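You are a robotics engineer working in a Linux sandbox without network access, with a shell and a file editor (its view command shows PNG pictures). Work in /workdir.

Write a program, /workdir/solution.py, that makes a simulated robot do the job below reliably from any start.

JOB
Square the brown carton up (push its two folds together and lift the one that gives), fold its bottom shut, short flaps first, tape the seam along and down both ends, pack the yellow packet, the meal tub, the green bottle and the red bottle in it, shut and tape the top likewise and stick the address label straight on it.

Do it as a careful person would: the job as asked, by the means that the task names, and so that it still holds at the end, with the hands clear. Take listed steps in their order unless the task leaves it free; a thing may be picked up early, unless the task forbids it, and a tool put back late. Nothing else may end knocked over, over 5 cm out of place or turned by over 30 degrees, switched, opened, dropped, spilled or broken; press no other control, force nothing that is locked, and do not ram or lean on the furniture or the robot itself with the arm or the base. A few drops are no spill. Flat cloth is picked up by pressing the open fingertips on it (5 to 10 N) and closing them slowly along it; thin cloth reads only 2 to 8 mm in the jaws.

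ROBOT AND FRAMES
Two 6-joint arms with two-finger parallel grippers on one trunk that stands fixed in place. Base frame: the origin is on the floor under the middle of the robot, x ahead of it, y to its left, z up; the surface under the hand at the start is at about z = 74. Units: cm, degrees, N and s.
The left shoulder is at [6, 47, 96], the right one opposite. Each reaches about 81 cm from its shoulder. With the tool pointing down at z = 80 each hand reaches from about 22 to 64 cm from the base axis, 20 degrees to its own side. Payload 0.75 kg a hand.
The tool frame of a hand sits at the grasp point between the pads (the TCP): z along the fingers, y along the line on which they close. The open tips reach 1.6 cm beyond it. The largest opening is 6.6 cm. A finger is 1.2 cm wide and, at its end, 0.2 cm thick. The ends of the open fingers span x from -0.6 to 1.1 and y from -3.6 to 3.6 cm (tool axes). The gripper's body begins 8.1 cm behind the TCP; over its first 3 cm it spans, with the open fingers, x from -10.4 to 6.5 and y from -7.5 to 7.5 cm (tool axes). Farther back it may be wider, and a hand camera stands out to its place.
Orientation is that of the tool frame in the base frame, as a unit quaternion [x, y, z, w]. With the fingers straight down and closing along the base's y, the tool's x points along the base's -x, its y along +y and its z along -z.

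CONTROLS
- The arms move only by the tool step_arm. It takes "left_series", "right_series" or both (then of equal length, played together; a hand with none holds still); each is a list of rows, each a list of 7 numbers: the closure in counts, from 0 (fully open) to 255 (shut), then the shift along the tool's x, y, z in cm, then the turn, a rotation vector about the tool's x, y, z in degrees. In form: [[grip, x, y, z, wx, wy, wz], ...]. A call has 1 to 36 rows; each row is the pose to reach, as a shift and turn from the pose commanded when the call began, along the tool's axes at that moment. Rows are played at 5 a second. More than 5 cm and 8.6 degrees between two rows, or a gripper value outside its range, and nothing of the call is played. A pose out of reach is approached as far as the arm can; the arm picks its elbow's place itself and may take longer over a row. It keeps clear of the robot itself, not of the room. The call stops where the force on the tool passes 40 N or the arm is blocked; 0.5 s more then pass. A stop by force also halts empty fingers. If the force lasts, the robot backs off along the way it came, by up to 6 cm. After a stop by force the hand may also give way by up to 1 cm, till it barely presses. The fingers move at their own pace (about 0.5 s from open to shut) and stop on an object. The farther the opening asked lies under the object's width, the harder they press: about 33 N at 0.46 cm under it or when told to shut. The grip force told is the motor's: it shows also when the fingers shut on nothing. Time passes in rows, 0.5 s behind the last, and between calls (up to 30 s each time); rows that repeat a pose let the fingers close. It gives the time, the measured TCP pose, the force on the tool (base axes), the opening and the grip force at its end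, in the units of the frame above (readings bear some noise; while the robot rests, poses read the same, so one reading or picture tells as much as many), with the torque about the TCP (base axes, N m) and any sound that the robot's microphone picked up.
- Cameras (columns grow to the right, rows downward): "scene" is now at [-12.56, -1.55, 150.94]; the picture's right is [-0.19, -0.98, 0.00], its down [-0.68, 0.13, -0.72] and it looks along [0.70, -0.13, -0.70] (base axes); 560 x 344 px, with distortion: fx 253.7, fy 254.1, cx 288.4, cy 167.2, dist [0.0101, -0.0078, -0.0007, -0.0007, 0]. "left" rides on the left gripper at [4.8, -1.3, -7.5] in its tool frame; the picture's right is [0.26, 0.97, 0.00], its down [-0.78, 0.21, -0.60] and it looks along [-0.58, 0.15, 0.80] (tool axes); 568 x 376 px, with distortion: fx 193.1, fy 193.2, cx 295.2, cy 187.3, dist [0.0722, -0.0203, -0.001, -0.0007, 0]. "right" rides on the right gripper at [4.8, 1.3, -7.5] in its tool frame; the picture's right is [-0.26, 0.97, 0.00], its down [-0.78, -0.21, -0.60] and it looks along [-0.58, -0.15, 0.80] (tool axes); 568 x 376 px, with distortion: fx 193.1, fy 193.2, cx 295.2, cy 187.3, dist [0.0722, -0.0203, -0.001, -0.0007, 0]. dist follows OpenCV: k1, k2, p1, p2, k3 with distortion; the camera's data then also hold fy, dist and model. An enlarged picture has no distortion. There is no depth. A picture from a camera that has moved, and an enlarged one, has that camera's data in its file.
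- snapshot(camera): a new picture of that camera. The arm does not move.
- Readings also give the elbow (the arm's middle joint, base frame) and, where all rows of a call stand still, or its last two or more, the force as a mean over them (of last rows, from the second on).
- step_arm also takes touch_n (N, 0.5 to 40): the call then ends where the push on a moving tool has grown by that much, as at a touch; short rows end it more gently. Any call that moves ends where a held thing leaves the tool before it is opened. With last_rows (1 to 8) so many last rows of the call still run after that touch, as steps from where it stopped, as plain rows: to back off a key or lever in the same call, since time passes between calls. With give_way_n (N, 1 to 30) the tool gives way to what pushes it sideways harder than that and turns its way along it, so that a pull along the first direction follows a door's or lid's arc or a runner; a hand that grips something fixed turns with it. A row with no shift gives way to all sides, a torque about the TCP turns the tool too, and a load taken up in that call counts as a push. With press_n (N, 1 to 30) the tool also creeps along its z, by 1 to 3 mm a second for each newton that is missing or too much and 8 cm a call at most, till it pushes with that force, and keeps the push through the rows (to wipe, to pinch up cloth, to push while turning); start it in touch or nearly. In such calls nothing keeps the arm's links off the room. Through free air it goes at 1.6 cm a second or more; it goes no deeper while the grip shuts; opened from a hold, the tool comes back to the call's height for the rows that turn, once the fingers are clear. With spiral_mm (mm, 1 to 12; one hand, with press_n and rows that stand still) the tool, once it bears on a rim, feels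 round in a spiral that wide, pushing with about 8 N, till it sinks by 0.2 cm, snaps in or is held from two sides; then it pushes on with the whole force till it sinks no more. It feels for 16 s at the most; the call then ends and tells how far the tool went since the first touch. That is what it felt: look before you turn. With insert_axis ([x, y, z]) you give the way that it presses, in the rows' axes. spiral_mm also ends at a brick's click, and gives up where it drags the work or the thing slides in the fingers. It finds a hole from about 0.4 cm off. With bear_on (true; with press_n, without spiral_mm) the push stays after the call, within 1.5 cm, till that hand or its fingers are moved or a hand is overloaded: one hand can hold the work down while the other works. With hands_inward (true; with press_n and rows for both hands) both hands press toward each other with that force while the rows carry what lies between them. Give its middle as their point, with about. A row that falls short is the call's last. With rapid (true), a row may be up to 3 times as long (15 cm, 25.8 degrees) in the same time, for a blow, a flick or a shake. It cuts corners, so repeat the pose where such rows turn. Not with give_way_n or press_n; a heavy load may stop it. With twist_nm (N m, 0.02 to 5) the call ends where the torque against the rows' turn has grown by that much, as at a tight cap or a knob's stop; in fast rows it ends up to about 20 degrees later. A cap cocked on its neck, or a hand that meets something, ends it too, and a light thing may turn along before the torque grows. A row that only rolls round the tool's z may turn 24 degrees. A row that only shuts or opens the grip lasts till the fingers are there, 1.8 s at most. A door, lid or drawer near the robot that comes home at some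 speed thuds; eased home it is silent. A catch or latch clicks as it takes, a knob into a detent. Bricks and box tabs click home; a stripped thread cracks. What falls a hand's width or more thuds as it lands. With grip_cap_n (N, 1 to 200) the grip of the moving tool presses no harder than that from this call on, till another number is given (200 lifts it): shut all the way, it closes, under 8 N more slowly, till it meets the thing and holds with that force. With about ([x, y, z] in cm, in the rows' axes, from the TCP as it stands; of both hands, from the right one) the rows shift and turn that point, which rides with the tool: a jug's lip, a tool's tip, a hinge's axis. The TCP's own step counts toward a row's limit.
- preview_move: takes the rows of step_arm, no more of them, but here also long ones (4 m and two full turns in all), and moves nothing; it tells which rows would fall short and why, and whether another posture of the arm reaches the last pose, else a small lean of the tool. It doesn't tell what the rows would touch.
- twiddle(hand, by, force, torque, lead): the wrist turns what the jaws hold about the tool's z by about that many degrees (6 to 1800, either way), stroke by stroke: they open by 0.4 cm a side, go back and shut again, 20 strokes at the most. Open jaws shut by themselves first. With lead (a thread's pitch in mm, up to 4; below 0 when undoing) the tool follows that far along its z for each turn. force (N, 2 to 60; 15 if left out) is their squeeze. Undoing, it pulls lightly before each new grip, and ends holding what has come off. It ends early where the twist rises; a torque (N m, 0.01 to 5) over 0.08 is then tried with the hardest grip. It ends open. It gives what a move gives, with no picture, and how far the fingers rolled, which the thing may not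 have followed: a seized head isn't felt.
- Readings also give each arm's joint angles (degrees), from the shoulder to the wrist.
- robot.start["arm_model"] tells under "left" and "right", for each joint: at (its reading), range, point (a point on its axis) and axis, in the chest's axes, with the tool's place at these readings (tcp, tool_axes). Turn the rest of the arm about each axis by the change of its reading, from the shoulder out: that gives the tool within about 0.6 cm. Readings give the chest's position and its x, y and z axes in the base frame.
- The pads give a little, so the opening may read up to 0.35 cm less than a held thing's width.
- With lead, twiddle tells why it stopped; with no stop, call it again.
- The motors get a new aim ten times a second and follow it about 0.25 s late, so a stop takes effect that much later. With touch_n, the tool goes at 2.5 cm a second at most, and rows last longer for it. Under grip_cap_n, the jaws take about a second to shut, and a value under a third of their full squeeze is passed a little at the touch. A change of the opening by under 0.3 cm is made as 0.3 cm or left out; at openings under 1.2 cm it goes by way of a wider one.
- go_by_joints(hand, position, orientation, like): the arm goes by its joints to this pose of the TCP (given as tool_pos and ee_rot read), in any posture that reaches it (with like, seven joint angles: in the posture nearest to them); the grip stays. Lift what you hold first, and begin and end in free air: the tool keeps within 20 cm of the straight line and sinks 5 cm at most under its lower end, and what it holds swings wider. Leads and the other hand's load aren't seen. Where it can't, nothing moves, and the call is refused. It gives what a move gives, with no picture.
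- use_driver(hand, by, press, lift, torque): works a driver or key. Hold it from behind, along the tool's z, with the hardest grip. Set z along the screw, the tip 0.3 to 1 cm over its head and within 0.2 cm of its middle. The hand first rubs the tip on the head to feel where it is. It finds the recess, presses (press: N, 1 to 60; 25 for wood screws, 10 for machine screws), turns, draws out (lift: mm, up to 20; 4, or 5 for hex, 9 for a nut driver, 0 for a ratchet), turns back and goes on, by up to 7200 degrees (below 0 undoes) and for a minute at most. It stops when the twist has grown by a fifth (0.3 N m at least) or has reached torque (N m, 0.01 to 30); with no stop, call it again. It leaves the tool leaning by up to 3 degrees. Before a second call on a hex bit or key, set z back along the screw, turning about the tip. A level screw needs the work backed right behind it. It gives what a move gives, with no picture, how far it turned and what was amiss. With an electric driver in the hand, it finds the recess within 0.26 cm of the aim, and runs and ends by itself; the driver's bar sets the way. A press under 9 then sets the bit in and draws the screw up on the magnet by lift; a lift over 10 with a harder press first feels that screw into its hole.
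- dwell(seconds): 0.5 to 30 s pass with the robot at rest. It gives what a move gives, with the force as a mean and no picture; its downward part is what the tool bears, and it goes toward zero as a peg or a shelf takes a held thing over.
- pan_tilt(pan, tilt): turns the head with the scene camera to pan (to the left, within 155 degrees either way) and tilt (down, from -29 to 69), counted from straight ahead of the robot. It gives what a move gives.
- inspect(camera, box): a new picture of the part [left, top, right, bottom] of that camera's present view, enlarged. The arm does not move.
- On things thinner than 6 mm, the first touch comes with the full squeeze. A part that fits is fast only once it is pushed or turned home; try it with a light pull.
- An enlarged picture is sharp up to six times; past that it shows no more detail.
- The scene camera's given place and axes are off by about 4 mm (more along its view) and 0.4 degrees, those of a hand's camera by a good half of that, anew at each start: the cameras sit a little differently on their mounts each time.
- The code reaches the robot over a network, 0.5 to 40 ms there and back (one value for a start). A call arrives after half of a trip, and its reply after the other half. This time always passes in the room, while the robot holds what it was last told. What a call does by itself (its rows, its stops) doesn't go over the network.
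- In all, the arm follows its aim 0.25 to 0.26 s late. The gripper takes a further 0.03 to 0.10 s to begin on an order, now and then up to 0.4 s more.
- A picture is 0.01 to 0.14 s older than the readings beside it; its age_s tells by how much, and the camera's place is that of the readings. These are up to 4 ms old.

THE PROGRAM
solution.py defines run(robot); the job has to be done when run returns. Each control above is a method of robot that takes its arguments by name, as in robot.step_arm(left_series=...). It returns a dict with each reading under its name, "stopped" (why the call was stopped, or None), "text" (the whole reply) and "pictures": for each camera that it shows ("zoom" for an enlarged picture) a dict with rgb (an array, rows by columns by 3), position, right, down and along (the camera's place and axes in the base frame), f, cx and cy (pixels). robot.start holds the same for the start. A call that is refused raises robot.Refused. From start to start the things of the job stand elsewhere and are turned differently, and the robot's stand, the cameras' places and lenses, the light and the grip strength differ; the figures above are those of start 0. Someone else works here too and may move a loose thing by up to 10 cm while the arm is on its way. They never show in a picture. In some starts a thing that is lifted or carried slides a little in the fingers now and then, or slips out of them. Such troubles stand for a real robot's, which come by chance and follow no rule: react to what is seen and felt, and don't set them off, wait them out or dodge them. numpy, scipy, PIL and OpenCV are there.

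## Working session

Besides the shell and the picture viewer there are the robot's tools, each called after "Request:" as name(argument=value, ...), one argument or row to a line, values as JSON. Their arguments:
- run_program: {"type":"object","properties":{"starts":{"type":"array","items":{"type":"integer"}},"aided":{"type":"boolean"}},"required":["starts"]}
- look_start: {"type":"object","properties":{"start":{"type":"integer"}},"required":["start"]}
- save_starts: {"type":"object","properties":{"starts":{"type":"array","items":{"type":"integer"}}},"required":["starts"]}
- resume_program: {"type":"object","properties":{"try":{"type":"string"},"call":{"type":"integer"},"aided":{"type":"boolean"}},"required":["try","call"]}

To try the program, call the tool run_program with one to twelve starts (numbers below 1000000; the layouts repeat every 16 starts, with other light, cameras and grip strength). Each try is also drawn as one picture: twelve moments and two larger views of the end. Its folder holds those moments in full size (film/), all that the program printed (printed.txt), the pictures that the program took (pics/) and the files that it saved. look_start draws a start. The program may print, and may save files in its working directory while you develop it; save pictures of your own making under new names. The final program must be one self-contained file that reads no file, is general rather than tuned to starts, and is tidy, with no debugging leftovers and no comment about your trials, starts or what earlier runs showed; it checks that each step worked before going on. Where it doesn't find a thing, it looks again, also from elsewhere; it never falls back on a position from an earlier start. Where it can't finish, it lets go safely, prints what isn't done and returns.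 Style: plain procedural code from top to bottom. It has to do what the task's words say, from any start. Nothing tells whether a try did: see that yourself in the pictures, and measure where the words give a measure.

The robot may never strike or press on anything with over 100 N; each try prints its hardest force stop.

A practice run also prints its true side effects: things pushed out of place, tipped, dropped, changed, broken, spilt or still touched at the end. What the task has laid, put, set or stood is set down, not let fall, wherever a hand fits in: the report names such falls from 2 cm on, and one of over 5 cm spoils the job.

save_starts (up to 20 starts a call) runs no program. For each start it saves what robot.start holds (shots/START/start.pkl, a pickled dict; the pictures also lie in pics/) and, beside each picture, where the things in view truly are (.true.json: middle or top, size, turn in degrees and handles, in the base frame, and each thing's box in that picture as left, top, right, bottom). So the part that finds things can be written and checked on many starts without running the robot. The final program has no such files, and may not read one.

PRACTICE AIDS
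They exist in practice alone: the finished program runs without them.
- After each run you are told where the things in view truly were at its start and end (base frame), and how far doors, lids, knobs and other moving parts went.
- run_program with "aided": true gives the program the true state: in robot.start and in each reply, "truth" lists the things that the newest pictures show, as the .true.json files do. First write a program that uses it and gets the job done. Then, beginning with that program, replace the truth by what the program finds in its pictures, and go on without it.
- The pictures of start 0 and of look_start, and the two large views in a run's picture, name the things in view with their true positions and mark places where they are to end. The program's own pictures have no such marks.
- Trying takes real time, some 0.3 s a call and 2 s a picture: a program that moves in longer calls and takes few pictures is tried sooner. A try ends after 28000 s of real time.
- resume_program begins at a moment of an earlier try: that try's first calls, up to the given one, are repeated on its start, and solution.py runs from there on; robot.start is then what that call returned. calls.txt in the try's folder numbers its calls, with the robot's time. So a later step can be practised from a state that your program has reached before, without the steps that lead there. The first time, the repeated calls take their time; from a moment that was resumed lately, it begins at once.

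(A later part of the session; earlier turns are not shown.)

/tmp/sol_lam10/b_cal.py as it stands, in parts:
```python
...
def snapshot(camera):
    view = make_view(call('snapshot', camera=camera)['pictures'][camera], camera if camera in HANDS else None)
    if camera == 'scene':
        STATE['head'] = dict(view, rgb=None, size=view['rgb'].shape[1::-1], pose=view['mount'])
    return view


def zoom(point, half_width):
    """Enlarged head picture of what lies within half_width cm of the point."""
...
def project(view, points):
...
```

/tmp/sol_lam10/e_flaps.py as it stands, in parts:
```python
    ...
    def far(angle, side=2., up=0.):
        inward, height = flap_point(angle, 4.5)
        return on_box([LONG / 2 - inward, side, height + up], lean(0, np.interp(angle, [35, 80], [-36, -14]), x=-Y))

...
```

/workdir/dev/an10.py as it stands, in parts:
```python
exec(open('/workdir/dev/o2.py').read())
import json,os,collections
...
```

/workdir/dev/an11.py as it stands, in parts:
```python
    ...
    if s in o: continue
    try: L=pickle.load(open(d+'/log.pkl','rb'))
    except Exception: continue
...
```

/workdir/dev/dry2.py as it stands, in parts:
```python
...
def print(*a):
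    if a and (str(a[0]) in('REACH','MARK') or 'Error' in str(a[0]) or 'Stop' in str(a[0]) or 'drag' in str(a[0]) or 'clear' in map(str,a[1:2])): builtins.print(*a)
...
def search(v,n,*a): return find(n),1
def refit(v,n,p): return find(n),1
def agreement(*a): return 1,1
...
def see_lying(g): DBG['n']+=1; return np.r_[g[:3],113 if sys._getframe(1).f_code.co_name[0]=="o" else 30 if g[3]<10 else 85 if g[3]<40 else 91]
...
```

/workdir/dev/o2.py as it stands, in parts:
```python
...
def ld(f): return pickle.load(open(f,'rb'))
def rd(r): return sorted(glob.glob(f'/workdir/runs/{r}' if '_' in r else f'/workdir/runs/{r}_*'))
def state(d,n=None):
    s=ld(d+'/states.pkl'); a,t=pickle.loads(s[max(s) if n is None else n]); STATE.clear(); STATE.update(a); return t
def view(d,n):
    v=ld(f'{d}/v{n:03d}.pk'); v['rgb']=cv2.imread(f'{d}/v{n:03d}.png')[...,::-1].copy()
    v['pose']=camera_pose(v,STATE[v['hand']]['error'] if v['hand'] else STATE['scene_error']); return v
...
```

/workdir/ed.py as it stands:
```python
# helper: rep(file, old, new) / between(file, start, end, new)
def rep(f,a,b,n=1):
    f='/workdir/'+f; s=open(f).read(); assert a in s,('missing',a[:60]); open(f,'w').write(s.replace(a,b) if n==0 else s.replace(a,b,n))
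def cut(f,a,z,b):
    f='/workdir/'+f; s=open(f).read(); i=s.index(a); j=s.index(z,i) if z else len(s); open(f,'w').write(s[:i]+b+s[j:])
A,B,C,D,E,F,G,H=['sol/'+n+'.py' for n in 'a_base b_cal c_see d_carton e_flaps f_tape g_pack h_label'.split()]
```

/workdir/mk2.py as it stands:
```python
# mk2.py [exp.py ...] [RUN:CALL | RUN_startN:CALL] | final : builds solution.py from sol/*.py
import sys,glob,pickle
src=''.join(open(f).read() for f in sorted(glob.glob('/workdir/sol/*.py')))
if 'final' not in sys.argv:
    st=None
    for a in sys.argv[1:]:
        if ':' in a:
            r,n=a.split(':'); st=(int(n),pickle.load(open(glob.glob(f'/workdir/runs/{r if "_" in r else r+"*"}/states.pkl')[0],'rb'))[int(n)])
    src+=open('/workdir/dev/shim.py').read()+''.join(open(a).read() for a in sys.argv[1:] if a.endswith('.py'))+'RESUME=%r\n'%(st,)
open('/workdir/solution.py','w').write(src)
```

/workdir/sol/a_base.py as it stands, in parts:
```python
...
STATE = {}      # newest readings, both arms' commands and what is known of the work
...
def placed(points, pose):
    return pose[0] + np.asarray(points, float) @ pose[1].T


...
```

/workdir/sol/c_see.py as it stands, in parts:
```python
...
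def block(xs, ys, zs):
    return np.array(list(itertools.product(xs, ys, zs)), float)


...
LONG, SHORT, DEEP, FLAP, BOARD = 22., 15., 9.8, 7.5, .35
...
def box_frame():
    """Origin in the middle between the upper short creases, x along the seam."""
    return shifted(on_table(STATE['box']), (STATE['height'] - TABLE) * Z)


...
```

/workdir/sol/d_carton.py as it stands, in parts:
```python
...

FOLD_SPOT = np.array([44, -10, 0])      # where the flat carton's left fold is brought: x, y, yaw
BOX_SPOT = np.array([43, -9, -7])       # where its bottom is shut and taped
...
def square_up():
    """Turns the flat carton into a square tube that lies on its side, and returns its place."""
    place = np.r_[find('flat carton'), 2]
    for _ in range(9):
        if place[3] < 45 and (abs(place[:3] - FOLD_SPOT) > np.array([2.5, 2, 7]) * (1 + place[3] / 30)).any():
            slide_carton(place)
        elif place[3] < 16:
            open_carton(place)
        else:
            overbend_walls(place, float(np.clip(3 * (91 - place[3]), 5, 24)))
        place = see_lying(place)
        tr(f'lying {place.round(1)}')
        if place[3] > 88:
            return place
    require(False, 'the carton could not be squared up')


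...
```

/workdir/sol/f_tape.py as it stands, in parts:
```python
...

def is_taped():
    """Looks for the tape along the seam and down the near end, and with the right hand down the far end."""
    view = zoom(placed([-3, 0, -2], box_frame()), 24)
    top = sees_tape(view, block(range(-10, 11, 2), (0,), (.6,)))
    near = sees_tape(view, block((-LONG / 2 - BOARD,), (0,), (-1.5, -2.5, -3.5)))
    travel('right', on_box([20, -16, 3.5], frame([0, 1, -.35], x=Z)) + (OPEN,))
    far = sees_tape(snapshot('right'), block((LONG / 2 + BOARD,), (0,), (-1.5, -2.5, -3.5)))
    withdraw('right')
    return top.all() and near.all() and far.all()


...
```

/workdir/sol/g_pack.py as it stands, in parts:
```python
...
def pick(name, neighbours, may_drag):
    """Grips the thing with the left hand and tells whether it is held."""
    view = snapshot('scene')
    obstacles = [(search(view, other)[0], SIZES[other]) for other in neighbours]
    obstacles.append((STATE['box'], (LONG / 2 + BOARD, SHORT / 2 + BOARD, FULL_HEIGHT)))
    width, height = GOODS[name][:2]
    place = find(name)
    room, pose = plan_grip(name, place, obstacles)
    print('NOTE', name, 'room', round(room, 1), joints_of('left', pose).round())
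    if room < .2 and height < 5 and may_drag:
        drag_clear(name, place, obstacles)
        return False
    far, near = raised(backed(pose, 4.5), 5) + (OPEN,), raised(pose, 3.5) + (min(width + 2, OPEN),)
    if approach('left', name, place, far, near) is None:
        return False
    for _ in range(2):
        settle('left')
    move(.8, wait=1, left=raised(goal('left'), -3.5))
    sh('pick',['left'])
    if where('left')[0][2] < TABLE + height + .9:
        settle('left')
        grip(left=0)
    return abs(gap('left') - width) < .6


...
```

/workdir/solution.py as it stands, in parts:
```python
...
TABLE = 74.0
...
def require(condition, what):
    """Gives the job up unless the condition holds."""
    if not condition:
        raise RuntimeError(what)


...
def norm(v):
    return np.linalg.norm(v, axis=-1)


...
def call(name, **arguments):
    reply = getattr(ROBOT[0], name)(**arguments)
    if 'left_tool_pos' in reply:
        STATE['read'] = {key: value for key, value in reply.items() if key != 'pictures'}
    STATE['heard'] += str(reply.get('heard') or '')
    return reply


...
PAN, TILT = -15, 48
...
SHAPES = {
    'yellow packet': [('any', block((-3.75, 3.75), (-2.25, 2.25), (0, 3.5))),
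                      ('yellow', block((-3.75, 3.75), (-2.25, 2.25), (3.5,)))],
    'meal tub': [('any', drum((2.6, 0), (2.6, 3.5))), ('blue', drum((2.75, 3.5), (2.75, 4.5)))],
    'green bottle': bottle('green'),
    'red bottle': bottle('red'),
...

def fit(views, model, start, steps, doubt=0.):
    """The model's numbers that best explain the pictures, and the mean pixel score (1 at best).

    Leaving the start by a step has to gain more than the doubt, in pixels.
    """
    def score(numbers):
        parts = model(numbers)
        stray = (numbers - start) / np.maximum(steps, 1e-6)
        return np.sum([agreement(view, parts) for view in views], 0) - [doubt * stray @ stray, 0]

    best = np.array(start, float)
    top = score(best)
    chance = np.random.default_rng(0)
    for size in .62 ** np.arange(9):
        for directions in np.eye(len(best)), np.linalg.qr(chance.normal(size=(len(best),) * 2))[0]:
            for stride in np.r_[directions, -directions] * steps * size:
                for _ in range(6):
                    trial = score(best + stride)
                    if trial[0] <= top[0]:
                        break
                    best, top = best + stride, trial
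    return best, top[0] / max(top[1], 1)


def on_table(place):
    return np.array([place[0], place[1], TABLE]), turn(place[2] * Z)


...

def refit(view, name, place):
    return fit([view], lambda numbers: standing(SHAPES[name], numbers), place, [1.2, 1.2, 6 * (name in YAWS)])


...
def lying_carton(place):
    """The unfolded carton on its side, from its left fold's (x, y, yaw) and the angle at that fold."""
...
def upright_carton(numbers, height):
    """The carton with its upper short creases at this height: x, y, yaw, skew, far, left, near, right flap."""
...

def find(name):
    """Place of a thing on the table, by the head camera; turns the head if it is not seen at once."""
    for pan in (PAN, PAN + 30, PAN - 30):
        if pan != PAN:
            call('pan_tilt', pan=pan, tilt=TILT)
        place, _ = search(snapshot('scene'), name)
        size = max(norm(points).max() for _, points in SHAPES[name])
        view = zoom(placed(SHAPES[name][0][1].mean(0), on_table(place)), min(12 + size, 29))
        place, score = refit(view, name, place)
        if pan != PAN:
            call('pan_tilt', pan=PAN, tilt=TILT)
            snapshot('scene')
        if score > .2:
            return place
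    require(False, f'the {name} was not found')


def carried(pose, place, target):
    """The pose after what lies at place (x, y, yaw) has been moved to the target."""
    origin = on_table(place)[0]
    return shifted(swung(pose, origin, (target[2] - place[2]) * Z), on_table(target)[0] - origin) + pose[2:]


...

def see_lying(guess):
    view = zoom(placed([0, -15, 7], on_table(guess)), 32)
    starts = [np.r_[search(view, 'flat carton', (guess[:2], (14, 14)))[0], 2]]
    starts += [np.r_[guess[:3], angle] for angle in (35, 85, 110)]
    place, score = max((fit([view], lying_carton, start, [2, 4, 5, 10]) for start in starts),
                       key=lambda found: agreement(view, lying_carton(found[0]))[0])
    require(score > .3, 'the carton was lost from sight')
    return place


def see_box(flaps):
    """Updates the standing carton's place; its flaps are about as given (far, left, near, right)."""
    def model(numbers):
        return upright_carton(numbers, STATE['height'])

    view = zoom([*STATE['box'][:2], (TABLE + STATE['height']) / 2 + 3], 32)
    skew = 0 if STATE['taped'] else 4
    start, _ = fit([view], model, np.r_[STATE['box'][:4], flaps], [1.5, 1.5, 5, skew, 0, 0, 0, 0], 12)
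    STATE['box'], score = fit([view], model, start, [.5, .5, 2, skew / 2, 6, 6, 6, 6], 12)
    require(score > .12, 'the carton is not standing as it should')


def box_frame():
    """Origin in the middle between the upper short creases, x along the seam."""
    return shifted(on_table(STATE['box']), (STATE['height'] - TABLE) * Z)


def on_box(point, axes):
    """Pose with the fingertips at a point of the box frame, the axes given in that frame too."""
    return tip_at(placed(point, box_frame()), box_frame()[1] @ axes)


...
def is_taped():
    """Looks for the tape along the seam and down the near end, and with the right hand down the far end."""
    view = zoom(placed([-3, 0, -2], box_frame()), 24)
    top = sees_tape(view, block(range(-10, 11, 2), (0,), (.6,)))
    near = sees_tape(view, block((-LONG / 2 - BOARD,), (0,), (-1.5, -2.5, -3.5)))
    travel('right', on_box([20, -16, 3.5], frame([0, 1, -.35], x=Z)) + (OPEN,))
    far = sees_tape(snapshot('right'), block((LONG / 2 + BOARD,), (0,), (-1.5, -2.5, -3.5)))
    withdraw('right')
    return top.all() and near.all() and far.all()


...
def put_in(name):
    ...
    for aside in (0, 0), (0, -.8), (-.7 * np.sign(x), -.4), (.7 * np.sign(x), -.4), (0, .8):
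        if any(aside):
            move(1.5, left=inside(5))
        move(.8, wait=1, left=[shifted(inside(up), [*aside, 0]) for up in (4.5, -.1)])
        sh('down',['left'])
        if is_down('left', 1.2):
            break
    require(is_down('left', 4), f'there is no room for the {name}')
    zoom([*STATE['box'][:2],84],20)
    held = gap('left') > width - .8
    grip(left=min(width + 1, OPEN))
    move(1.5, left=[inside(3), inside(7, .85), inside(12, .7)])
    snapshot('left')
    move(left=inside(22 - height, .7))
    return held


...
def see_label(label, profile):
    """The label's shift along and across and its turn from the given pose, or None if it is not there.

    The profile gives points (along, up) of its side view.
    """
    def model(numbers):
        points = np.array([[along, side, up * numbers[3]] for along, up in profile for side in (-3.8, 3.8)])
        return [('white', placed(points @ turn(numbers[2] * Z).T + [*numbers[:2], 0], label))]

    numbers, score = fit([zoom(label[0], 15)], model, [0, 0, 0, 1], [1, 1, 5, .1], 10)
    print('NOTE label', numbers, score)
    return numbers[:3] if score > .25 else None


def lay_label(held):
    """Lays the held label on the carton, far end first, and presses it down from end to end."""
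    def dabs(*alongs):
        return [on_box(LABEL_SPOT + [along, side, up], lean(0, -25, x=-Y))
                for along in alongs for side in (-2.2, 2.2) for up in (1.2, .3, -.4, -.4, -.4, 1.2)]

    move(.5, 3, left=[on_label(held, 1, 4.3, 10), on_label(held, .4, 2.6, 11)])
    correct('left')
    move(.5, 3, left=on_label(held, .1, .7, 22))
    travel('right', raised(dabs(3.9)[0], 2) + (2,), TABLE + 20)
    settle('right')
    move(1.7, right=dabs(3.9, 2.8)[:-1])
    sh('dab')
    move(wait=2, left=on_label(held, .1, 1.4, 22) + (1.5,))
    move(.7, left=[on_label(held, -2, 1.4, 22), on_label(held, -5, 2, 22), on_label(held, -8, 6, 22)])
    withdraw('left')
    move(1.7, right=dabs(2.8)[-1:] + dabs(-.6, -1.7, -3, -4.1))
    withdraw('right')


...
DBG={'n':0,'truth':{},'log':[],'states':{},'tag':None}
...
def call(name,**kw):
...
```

```bash
cd /workdir && cat > /tmp/e.py <<'EOF'
exec(open('ed.py').read())
rep(D,"np.array([44, -10, 0])      #","np.array([43, -9.5, 0])     #")
rep(D,"np.array([2.5, 2, 7])","np.array([2, 1.7, 6])")
rep(D,"for _ in range(9):","for _ in range(12):")
rep(F,"block((LONG / 2 + BOARD,), (0,), (-1.5, -2.5, -3.5))","block((LONG / 2 + BOARD,), (0,), (-2.5, -3, -3.5))")
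EOF
python3 /tmp/e.py; ls runs/086_start34/film/ | tr '\n' ' '; ls pics | head -50 | tr '\n' ' '
```

```text
00_0s.png 01_51s.png 02_101s.png 03_147s.png 04_263s.png 05_398s.png 06_535s.png 07_596s.png 08_666s.png 09_757s.png 10_907s.png 11_950s.png m.png 
```

View /workdir/runs/086_start34/film.png

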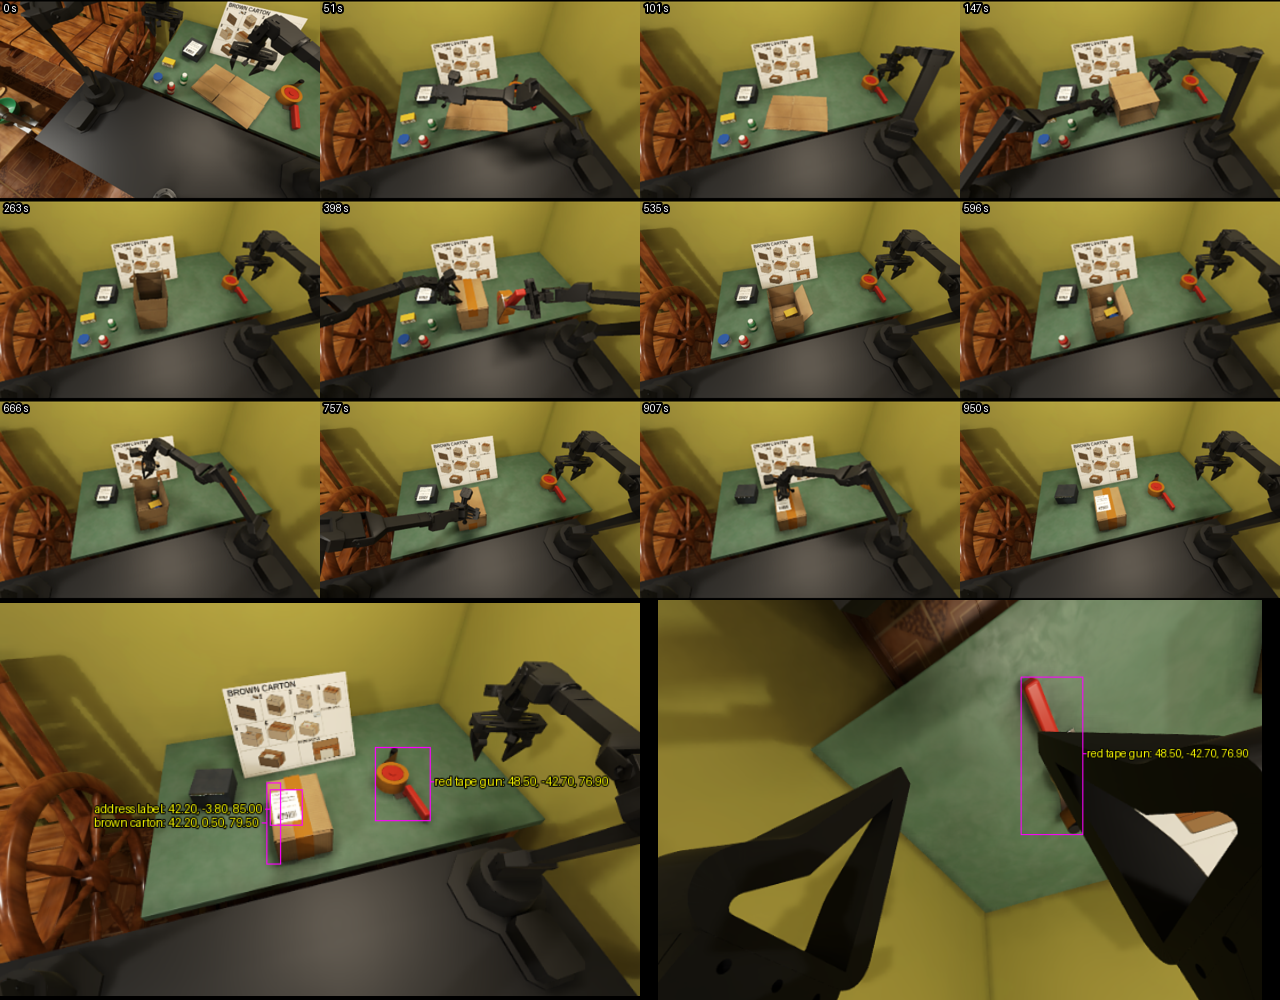

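```bash
cd /workdir && ls; ls runs/001*/pics runs/002*/pics | head -60 | tr '\n' ' '; ls dev | tr '\n' ' '
```

```text
dev
ed.py
l.sh
last.sh
mk.py
mk2.py
mos.py
o.sh
out.txt
pics
runs
s.sh
s2.sh
shots
sol
solution.py
start0
survey.py
t.sh
v.sh
runs/002_start1/pics: 000_left.json 000_left.png 000_right.json 000_right.png 000_scene.json 000_scene.png an1.py an10.py an11.py an2.py an3.py an4.py an5.py an6.py an7.py an8.py an9.py b.py ba.pk ba.py ba2.py ba3.py ba4.py cal1.pk cal1.py cal2.py cal3.py dry.py dry2.py e1.py e10.py e11.py e12.py e13.py e14.py e15.py e16.py e17.py e18.py e19.py e2.py e20.py e21.py e22.py e23.py e24.py e25.py e26.py e27.py e28.py e29.py e3.py e4.py e5.py e6.py e7.py e8.py e9.py g.py kin.py layouts.json lib0.py o2.py off.py pose_sel.py sag.py shim.py stiff.py t1.py x1.py x2.py x3.py x4.py x5.py x6.py ls: cannot access 'runs/001*/pics': No such file or directory
```

```bash
cd /workdir; ls runs | head -8 | tr '\n' ' '; ls -la runs/00[3-4]*/pics/*zoom*.png | awk '{print $5,$9}' | head -20
```

```text
002_start1 003_start6 004_start6 005_start6 006_start6 007_start10 007_start14 007_start6 272939 runs/003_start6/pics/006_zoom.png
242073 runs/003_start6/pics/007_zoom.png
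244350 runs/003_start6/pics/008_zoom.png
265184 runs/003_start6/pics/009_zoom.png
240689 runs/004_start6/pics/004_zoom.png
```

```bash
cd /workdir; python3 -c "
import cv2,numpy as np,glob
a=[cv2.imread(f) for f in ['runs/003_start6/pics/006_zoom.png',glob.glob('runs/050_start2/v005.png')[0]]]
print([x.shape for x in a]); h=560
cv2.imwrite('pics/m.png',np.hstack([cv2.resize(x,None,fx=h/x.shape[0],fy=h/x.shape[0],interpolation=cv2.INTER_CUBIC) for x in a]))"
```

```text
[(344, 560, 3), (344, 560, 3)]
```

View /workdir/pics/m.png

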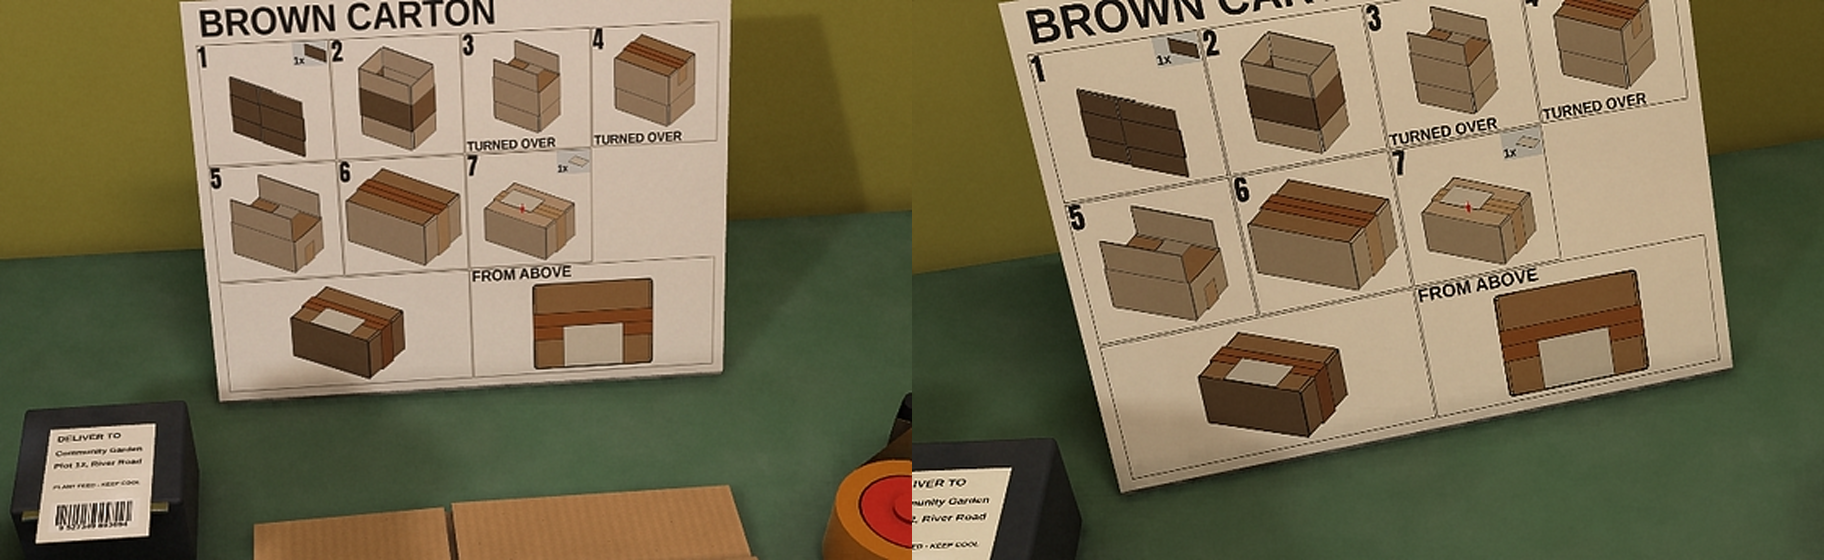

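```bash
cd /workdir && cat > dev/an12.py <<'EOF'
exec(open('/workdir/dev/o2.py').read())
cols=[]
for r in sys.argv[1:]:
  for d in rd(r):
    L=ld(d+'/log.pkl'); S=ld(d+'/states.pkl'); col=[]
    ns=[(n,name) for n,name,kw,r,fr in L if name in('snapshot','inspect') and any('is_taped' in f for f in fr)]
    for n,name in ns[:2]+ns[-2:]:
        a,T=pickle.loads(S[n]); STATE.update(a); v=ld(d+f'/v{n:03d}.pk'); im=cv2.imread(d+f'/v{n:03d}.png'); v['rgb']=im[...,::-1]
        s=1 if name=='snapshot' else -1
        zz,yy=np.mgrid[2:-11:-.1,4:-4:-.1]
        px=project(v,placed(np.dstack([0*zz+s*(LONG/2+BOARD),yy,zz]),box_frame())).astype(np.float32)
        o=cv2.remap(im,px,None,cv2.INTER_CUBIC); o=np.clip(o*(150/np.median(o[30:,:,2])),0,255).astype(np.uint8)
        for z in(20,70): o[z,:8]=255
        o[:,-1]=0; o[-1]=0; col.append(o)
    cv2.putText(col[0],d.split('start')[1],(2,124),0,.45,(255,255,255)); cols.append(np.vstack(col))
cv2.imwrite('/workdir/pics/m.png',np.hstack(cols))
EOF
python3 dev/an12.py 086 085_start29 085_start18 085_start11 085_start32
```

```text
(no output)
```

View /workdir/pics/m.png

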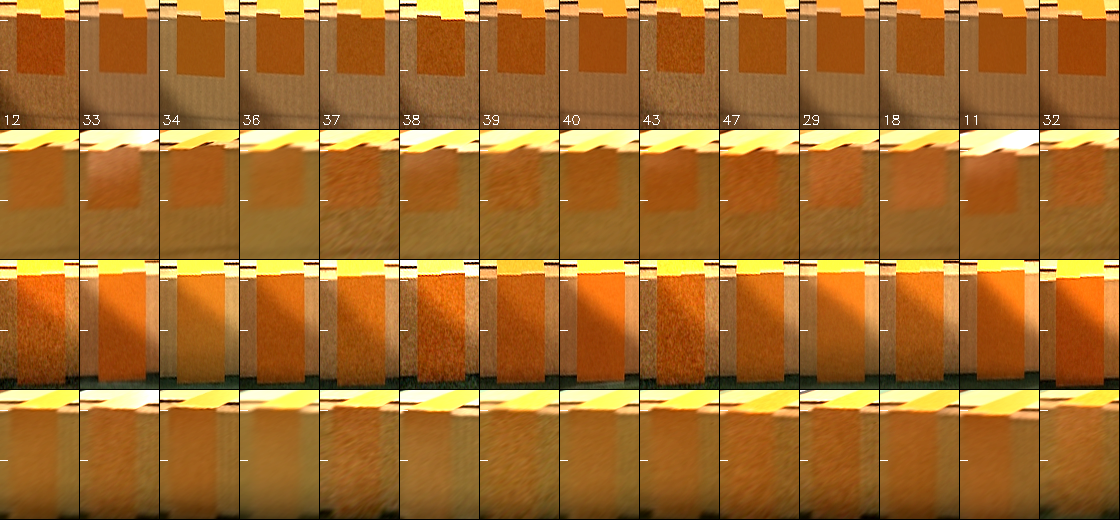

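```bash
cd /workdir && cat > /tmp/e.py <<'EOF'
exec(open('ed.py').read())
rep(F,"(0,), (-2.5, -3, -3.5))","(0,), (-2.6, -3.4, -4.2))")
rep(F,"(0,), (-1.5, -2.5, -3.5))","(0,), (-1, -2.4, -3.8))")
rep(F,"and far.all()","and far.sum() >= 2")
rep(G,"    zoom([*STATE['box'][:2],84],20)\n","")
rep(G,"    snapshot('left')\n","")
rep('mk2.py',"open('/workdir/solution.py','w')","""else:
    import re
    src=''.join(l for l in src.splitlines(True) if not re.match(r"\\s*(sh\\(|tr\\(|gs\\(|lb\\(|mark\\(|print\\('NOTE|e=DBG)",l))
open('/workdir/solution.py','w')""")
EOF
python3 /tmp/e.py; python3 mk2.py final; python3 -m pyflakes solution.py 2>&1 | head; python3 -m pycodestyle --max-line-length=120 solution.py 2>&1 | head; grep -n "cKDTree\|DBG\|NOTE" solution.py; awk 'length>118{print FILENAME": "FNR": "length}' solution.py; wc solution.py; cat sol/b_cal.py
```

```text
python3.13: No module named pyflakes
python3.13: No module named pycodestyle
10:from scipy.spatial import cKDTree
 1622  8925 69598 solution.py
# ---------------------------------------------------------------- cameras and calibration

PAN, TILT = -15, 48
SURVEY = {
    'left': [[18, -12, 123, 41, 43, -128], [23, 3, 108, 63, 68, -97], [17, 21, 115, 89, 95, -16],
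             [15, 38, 95, 81, 104, -20], [32, 42, 51, 56, 65, 117], [60, 45, 46, -7, 74, 55],
             [64, 37, 63, -24, 92, 10], [66, 37, 71, -76, 70, -52], [69, 26, 91, -71, 49, -124]],
    'right': [[49, 39, 48, 17, 88, 72], [64, 47, 49, -32, 82, 100], [67, 40, 61, -29, 88, 49],
              [66, 44, 57, -60, 106, -72], [66, 32, 89, -81, 80, -102], [27, 20, 65, 16, 91, -95],
              [20, 5, 111, 35, 51, -93], [16, -6, 124, 81, 52, 3], [26, 7, 114, 88, 39, 78]]}
# Usual sizes of the errors: per arm its joint zeros, shoulder and camera mount; then the head camera.
ERROR_SIZES = np.array(([1.2, .5, .5, 3, 3, 3] + [.7] * 3 + [.15] * 6) * 2 + [.5] * 3 + [.35] * 3)


def camera_pose(view, error):
    if view['hand']:
        position, axes = corrected(view['hand'], view['joints'], error)
        return position + axes @ (view['mount'][0] + error[9:12]), axes @ turn(error[12:]) @ view['mount'][1]
    return view['mount'][0] + error[:3], turn(error[3:]) @ view['mount'][1]


def make_view(picture, hand=None):
    """A picture with its lens and its camera's corrected pose."""
    mount = np.array(picture['position']), np.c_[picture['right'], picture['down'], picture['along']]
    lens = np.array([[picture['f'], 0, picture['cx'] - .5],
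                     [0, picture.get('fy', picture['f']), picture['cy'] - .5], [0, 0, 1]])
    view = dict(rgb=np.asarray(picture['rgb'], np.uint8), hand=hand, mount=mount, lens=lens,
                dist=np.array(picture.get('dist', np.zeros(5)), float))
    if hand:
        tool = read_pose(hand)
        view.update(joints=joints_of(hand, tool), mount=(tool[1].T @ (mount[0] - tool[0]), tool[1].T @ mount[1]))
    view['pose'] = camera_pose(view, STATE[hand]['error'] if hand else STATE['scene_error'])
    return view


def snapshot(camera):
    view = make_view(call('snapshot', camera=camera)['pictures'][camera], camera if camera in HANDS else None)
    if camera == 'scene':
        STATE['head'] = dict(view, rgb=None, size=view['rgb'].shape[1::-1], pose=view['mount'])
    return view


def zoom(point, half_width):
    """Enlarged head picture of what lies within half_width cm of the point."""
    head = STATE['head']
    size = np.array(head['size'])
    depth = (np.asarray(point) - head['pose'][0]) @ head['pose'][1][:, 2]
    half = min(half_width * head['lens'][0, 0] / depth / size[0], .5) * size
    middle = np.clip(project(head, point), half, size - half)
    box = [int(v) for v in np.r_[middle - half, middle + half]]
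    return make_view(call('inspect', camera='scene', box=box)['pictures']['zoom'])


def project(view, points):
    d = (np.asarray(points, float) - view['pose'][0]) @ view['pose'][1]
    xy = d[..., :2] / np.maximum(d[..., 2:], .5)
    r2 = np.minimum((xy * xy).sum(-1, keepdims=True), 3.5)
    xy = xy * (1 + view['dist'][0] * r2 + view['dist'][1] * r2 * r2)
    skew = view['dist'][[3, 2]]
    xy = xy + 2 * xy * (xy @ skew)[..., None] + r2 * skew
    return xy * np.diag(view['lens'])[:2] + view['lens'][:2, 2]


def sight_lines(view, pixels):
    """Unit directions through pixels, in the camera's own axes."""
    xy = cv2.undistortPoints(np.array(pixels, float).reshape(-1, 1, 2), view['lens'], view['dist'])[:, 0]
    return unit(np.c_[xy, np.ones(len(xy))])


def common_features(views):
    """Spots that two views share: both views' numbers and both sight lines."""
    found = []
    for view in views:
        grey = 255 * (cv2.cvtColor(view['rgb'], cv2.COLOR_RGB2GRAY) / 255) ** .6
        spots, looks = cv2.SIFT_create(1200, contrastThreshold=.015).detectAndCompute(grey.astype(np.uint8), None)
        pixels = np.array([spot.pt for spot in spots]) - .25
        found.append((pixels, sight_lines(view, pixels), np.sqrt(looks / looks.sum(1, keepdims=True))))
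    pairs = []
    for i, j in itertools.combinations(range(len(views)), 2):
        if not (views[i]['hand'] or views[j]['hand']):
            continue
        unlike = 1 - found[i][2] @ found[j][2].T
        best, own = unlike.argmin(1), np.arange(len(unlike))
        first, second = np.partition(unlike, 1, axis=1)[:, :2].T
        on_fingers = norm(found[i][0] - found[j][0][best]) < 4
        k = own[(first < .64 * second) & (unlike.argmin(0)[best] == own) & ~on_fingers]
        pairs.append((np.full(len(k), i), np.full(len(k), j), found[i][1][k], found[j][1][best[k]]))
    return [np.concatenate(column) for column in zip(*pairs)]


def feature_lines(views, features, errors):
    """For each shared spot the first camera's place, the way to the second, and both sight lines."""
    parts = {'left': errors[:15], 'right': errors[15:30], None: errors[30:]}
    places, axes = map(np.array, zip(*[camera_pose(view, parts[view['hand']]) for view in views]))
    i, j, a, b = features
    return places[i], places[j] - places[i], np.einsum('nij,nj->ni', axes[i], a), np.einsum('nij,nj->ni', axes[j], b)


def feature_misses(views, features, errors):
    """By how many pixels the two sight lines of each spot miss each other."""
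    _, way, a, b = feature_lines(views, features, errors)
    across_a, across_b = np.cross(way, a), np.cross(way, b)
    return 193 * (across_a * b).sum(1) / np.sqrt((across_a ** 2 + across_b ** 2).sum(1))


def solve_errors(views):
    """The errors of arms and cameras that make the sight lines meet, and the flat carton lie on the table."""
    features = common_features(views)
    errors = np.zeros(len(ERROR_SIZES))
    for scale in (20, 14, 10, 7, 5, 4, 3, 2.5, 2, 1.6, 1.3, 1, 1):
        misses = feature_misses(views, features, errors)
        slopes = np.stack([feature_misses(views, features, errors + 1e-3 * e) - misses
                           for e in np.eye(len(errors))], 1) / 1e-3
        change = np.zeros(len(errors))
        for _ in range(8):
            weights = (scale + (misses + slopes @ change) ** 2 / scale) ** -2
            change = -np.linalg.solve(slopes.T * weights @ slopes + np.diag(ERROR_SIZES ** -2),
                                      slopes.T @ (weights * misses) + errors / ERROR_SIZES ** 2)
        errors += change
    place, way, a, b = feature_lines(views, features, errors)
    normal = np.cross(a, b)
    spots = place + a * ((np.cross(way, b) * normal).sum(1) / (norm(normal) ** 2 + 1e-9))[:, None]
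    good = (abs(feature_misses(views, features, errors)) < 1) & (norm(normal) > .2)
    heights = spots[good & (abs(spots - [48, -15, TABLE + 1]) < [16, 22, 2.5]).all(1), 2]
    require(len(heights) > 20, 'the cameras could not be calibrated')
    commonest = heights[(abs(heights - heights[:, None]) < .2).sum(1).argmax()]
    errors[[8, 23, 32]] += TABLE + 1.12 - np.median(heights[abs(heights - commonest) < .4])
    return errors


def calibrate():
    """Looks at the table from many postures to learn where hands and cameras truly are."""
    call('pan_tilt', pan=PAN, tilt=TILT)
    rest(*HANDS)
    views = [snapshot('scene'), zoom([48, -13, 75], 27), zoom([76, -10, 82], 30), zoom([50, 18, 77], 27)]
    for hand in HANDS:
        for q in SURVEY[hand]:
            move(wait=2, **{hand: pose_of(hand, q * MIRROR[hand])})
            views.append(snapshot(hand))
        rest(hand)
    errors = solve_errors(views)
    STATE['left']['error'], STATE['right']['error'], STATE['scene_error'] = np.split(errors, [15, 30])
```

```bash
cd /workdir && cat > /tmp/e.py <<'EOF'
exec(open('ed.py').read())
rep(A,"from scipy.spatial import cKDTree\n","")
cut(C,"def find(name):","def carried(",'''def turn_head(pan):
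    call('pan_tilt', pan=pan, tilt=TILT)
    snapshot('scene')


def look_for(look, least):
    """What look() sees with the least score or more, or None; failing at first, it looks with the head turned."""
    found, score = look()
    for pan in PAN + 30, PAN - 30:
        if score < least:
            turn_head(pan)
            found, score = look()
            turn_head(PAN)
    return found if score >= least else None


def find(name):
    """Place of a thing on the table, by the head camera."""
    def look():
        rough, _ = search(snapshot('scene'), name)
        size = max(norm(points).max() for _, points in SHAPES[name])
        return refit(zoom(placed(SHAPES[name][0][1].mean(0), on_table(rough)), min(12 + size, 29)), name, rough)

    place = look_for(look, .2)
    require(place is not None, f'the {name} was not found')
    return place


''')
cut(C,"def see_lying(guess):","def box_frame(",'''def see_lying(guess):
    """Place and opening angle of the lying carton, which was last seen as given."""
    def look():
        view = zoom(placed([0, -15, 7], on_table(guess)), 32)
        starts = [np.r_[search(view, 'flat carton', (guess[:2], (14, 14)))[0], 2]]
        starts += [np.r_[guess[:3], angle] for angle in (35, 85, 110)]
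        return max((fit([view], lying_carton, start, [2, 4, 5, 10]) for start in starts),
                   key=lambda found: agreement(view, lying_carton(found[0]))[0])

    place = look_for(look, .3)
    require(place is not None, 'the carton was lost from sight')
    return place


def see_box(flaps):
    """Updates the standing carton's place; its flaps are about as given (far, left, near, right)."""
    def model(numbers):
        return upright_carton(numbers, STATE['height'])

    def look():
        view = zoom([*STATE['box'][:2], (TABLE + STATE['height']) / 2 + 3], 32)
        skew = 0 if STATE['taped'] else 4
        start, _ = fit([view], model, np.r_[STATE['box'][:4], flaps], [1.5, 1.5, 5, skew, 0, 0, 0, 0], 12)
        return fit([view], model, start, [.5, .5, 2, skew / 2, 6, 6, 6, 6], 12)

    place = look_for(look, .12)
    require(place is not None, 'the carton is not standing as it should')
    STATE['box'] = place


''')
cut(H,"    numbers, score = fit([zoom","\n\ndef lay_label",'''    return look_for(lambda: fit([zoom(label[0], 15)], model, [0, 0, 0, 1], [1, 1, 5, .1], 10), .25)
''')
# fit always gets one view
for f in C,H: 
    s=open(f).read(); import re
    s=s.replace("fit([view],","fit(view,").replace("fit([zoom(label[0], 15)],","fit(zoom(label[0], 15),"); open(f,'w').write(s)
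rep(C,"def fit(views, model","def fit(view, model")
rep(C,"explain the pictures,","explain the picture,")
rep(C,"""        parts = model(numbers)
        stray""","""        stray""")
rep(C,"np.sum([agreement(view, parts) for view in views], 0) - [doubt","np.array(agreement(view, model(numbers))) - [doubt")
EOF
python3 /tmp/e.py; grep -n "fit(\[" sol/*.py; python3 mk2.py; python3 dev/dry2.py 2>&1 | grep -v "MARK\|steer" | tail -6; python3 mk2.py final; cat > dev/lint.py <<'EOF'
import ast,re,builtins,collections
s=open('/workdir/solution.py').read(); t=ast.parse(s)
used=collections.Counter(n.id for n in ast.walk(t) if isinstance(n,ast.Name) and isinstance(n.ctx,ast.Load))
defs=set()
for n in ast.walk(t):
    if isinstance(n,ast.FunctionDef): defs.add(n.name)
    elif isinstance(n,ast.Name) and isinstance(n.ctx,ast.Store): defs.add(n.id)
    elif isinstance(n,ast.arg): defs.add(n.arg)
    elif isinstance(n,ast.alias): defs.add(n.asname or n.name)
print('unused',[d for d in defs if d not in used],'undefined',[u for u in used if u not in defs and not hasattr(builtins,u)])
for f in ast.walk(t):
    if isinstance(f,ast.FunctionDef):
        u={n.id for n in ast.walk(f) if isinstance(n,ast.Name) and isinstance(n.ctx,ast.Load)}
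        d={n.id for n in ast.walk(f) if isinstance(n,ast.Name) and isinstance(n.ctx,ast.Store)}|{a.arg for a in f.args.args}
        if d-u-{'_'}: print(f.name,d-u)
print('longest',max(map(len,s.split('\n'))),'triple blank',s.count('\n\n\n\n'),'semis',[l for l in s.split('\n') if re.search(r'\); ',l) and '"""' not in l and '#' not in l])
EOF
python3 dev/lint.py; grep -l "left the tool" runs/08*/calls.txt | wc -l; head -c 600 runs/086_start34/calls.txt
```

```text
Error ['calibrate:19', 'rest:302', 'move:274', 'play:1694', 'play:243', 'send_rows:222', 'call:1677', 'call:147', 'f:48'] NameError: name 'cKDTree' is not defined
unused ['_', 'run'] undefined ['trouble', 'more']
longest 117 triple blank 0 semis []
0
1 1.5 s pan_tilt
2 4.5 s step_arm
3 4.5 s snapshot
4 4.5 s inspect
5 4.6 s inspect
6 4.6 s inspect
7 9.8 s step_arm
8 9.8 s snapshot
9 12.4 s step_arm
10 12.4 s snapshot
11 16.8 s step_arm
12 16.8 s snapshot
13 18.2 s step_arm
14 18.2 s snapshot
15 22.2 s step_arm
16 22.2 s snapshot
17 26.8 s step_arm
18 26.8 s snapshot
19 29.6 s step_arm
20 29.6 s snapshot
21 33.4 s step_arm
22 33.4 s snapshot
23 36.8 s step_arm
24 36.8 s snapshot
25 44.6 s step_arm
26 48.3 s step_arm
27 48.4 s snapshot
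28 50.7 s step_arm
29 50.8 s snapshot
30 53.5 s step_arm
31 53.6 s snapshot
32 58.1 s step_arm
33 58.2 s sn
```

```bash
cd /workdir && sed -i '1i from scipy.spatial import cKDTree' dev/dry2.py && sed -i 's/"""The label.s shift along and across and its turn from the given pose, or None if it is not there./"""How the label is shifted along and across, turned and drooping from this pose; None if it is not there./' sol/h_label.py && python3 mk2.py; python3 dev/dry2.py 2>&1 | grep -v "MARK\|steer" | tail -6; cat > dev/an13.py <<'EOF'
import pickle,glob,sys
for r in sys.argv[1:]:
  for d in sorted(glob.glob(f'/workdir/runs/{r}*')):
    try: L=pickle.load(open(d+'/log.pkl','rb'))
    except Exception: continue
    for k,(n,name,kw,r,fr) in enumerate(L):
        s=r.get('stopped') or ''
        if 'left the tool' in s or 'thud' in str(r.get('heard')): print(d[14:],n,[f.split(':')[0] for f in fr[1:-1]],s[:20],r['left_finger_gap'],r['right_finger_gap'],r['left_tool_pos'][2],r.get('heard') or '')
EOF
python3 dev/an13.py 07 08 | awk '{k=$3$4; c[k]++; if(c[k]<=4)print} END{for(k in c)print k,c[k]}' | cut -c1-150
```

```text
CLEAR 26 ['erect_carton:888', 'square_up:839', 'overbend_walls:814', 'roll:804', 'send_rows:222'] hands 99 table -0.6
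CLEAR 27 ['erect_carton:888', 'square_up:839', 'overbend_walls:815', 'roll:804', 'send_rows:222'] hands 99 table -0.6
CLEAR 39 ['erect_carton:888', 'square_up:839', 'overbend_walls:812', 'send_rows:222'] hands 99 table -0.4
CLEAR 40 ['erect_carton:888', 'square_up:839', 'overbend_walls:814', 'roll:804', 'send_rows:222'] hands 99 table -0.6
CLEAR 41 ['erect_carton:888', 'square_up:839', 'overbend_walls:815', 'roll:804', 'send_rows:222'] hands 99 table -0.6
CLEAR 365 ['seal:1277', 'tape_top:1217', 'send_rows:222'] hands 1.8 table 9.7
071_start2 80 ['square_up', 'open_carton', 'rest']  6.6 6.49 103.08 thud
071_start4 80 ['square_up', 'open_carton', 'rest']  6.61 6.61 103.53 thud
071_start4 171 ['square_up', 'roll_fold']  6.61 6.61 104.0 thud
071_start4 173 ['square_up', 'roll_fold']  6.61 6.61 104.0 thud, thud
071_start7 81 ['square_up', 'open_carton', 'rest']  6.6 6.48 103.27 thud
072_start2 86 ['square_up', 'overbend_walls'] stopped in row 7 (ri 0.0 4.39 82.07 
072_start2 88 ['square_up', 'overbend_walls', 'roll']  0.0 4.32 94.07 thud
072_start2 121 ['square_up', 'overbend_walls'] stopped in row 7 (ri 0.0 4.28 75.26 
072_start2 158 ['square_up', 'overbend_walls'] stopped in row 5 (ri 0.0 4.35 76.38 
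072_start2 164 ['square_up', 'overbend_walls', 'roll'] stopped in row 8 (ri 6.6 4.28 102.89 
076_start10 87 ['square_up', 'overbend_walls'] stopped in row 5 (ri 0.0 3.76 91.1 
076_start15 292 ['put_in'] stopped in row 6 (le 0.0 6.45 92.86 
079_start12 209 ['roll_tape'] stopped in row 31 (r 6.55 0.0 94.31 
079_start12 210 ['roll_tape']  6.54 0.0 94.28 thud
['roll_tape']6.54 1
['square_up','roll_fold'] 2
['square_up','open_carton', 3
['put_in']stopped 1
['roll_tape']stopped 1
['square_up','overbend_walls'] 19
['square_up','overbend_walls', 2
```

```bash
cd /workdir && python3 mk2.py final && python3 dev/lint.py && cp solution.py dev/final_a.py
```

```text
unused ['_', 'run'] undefined ['trouble', 'more']
longest 117 triple blank 0 semis []
```

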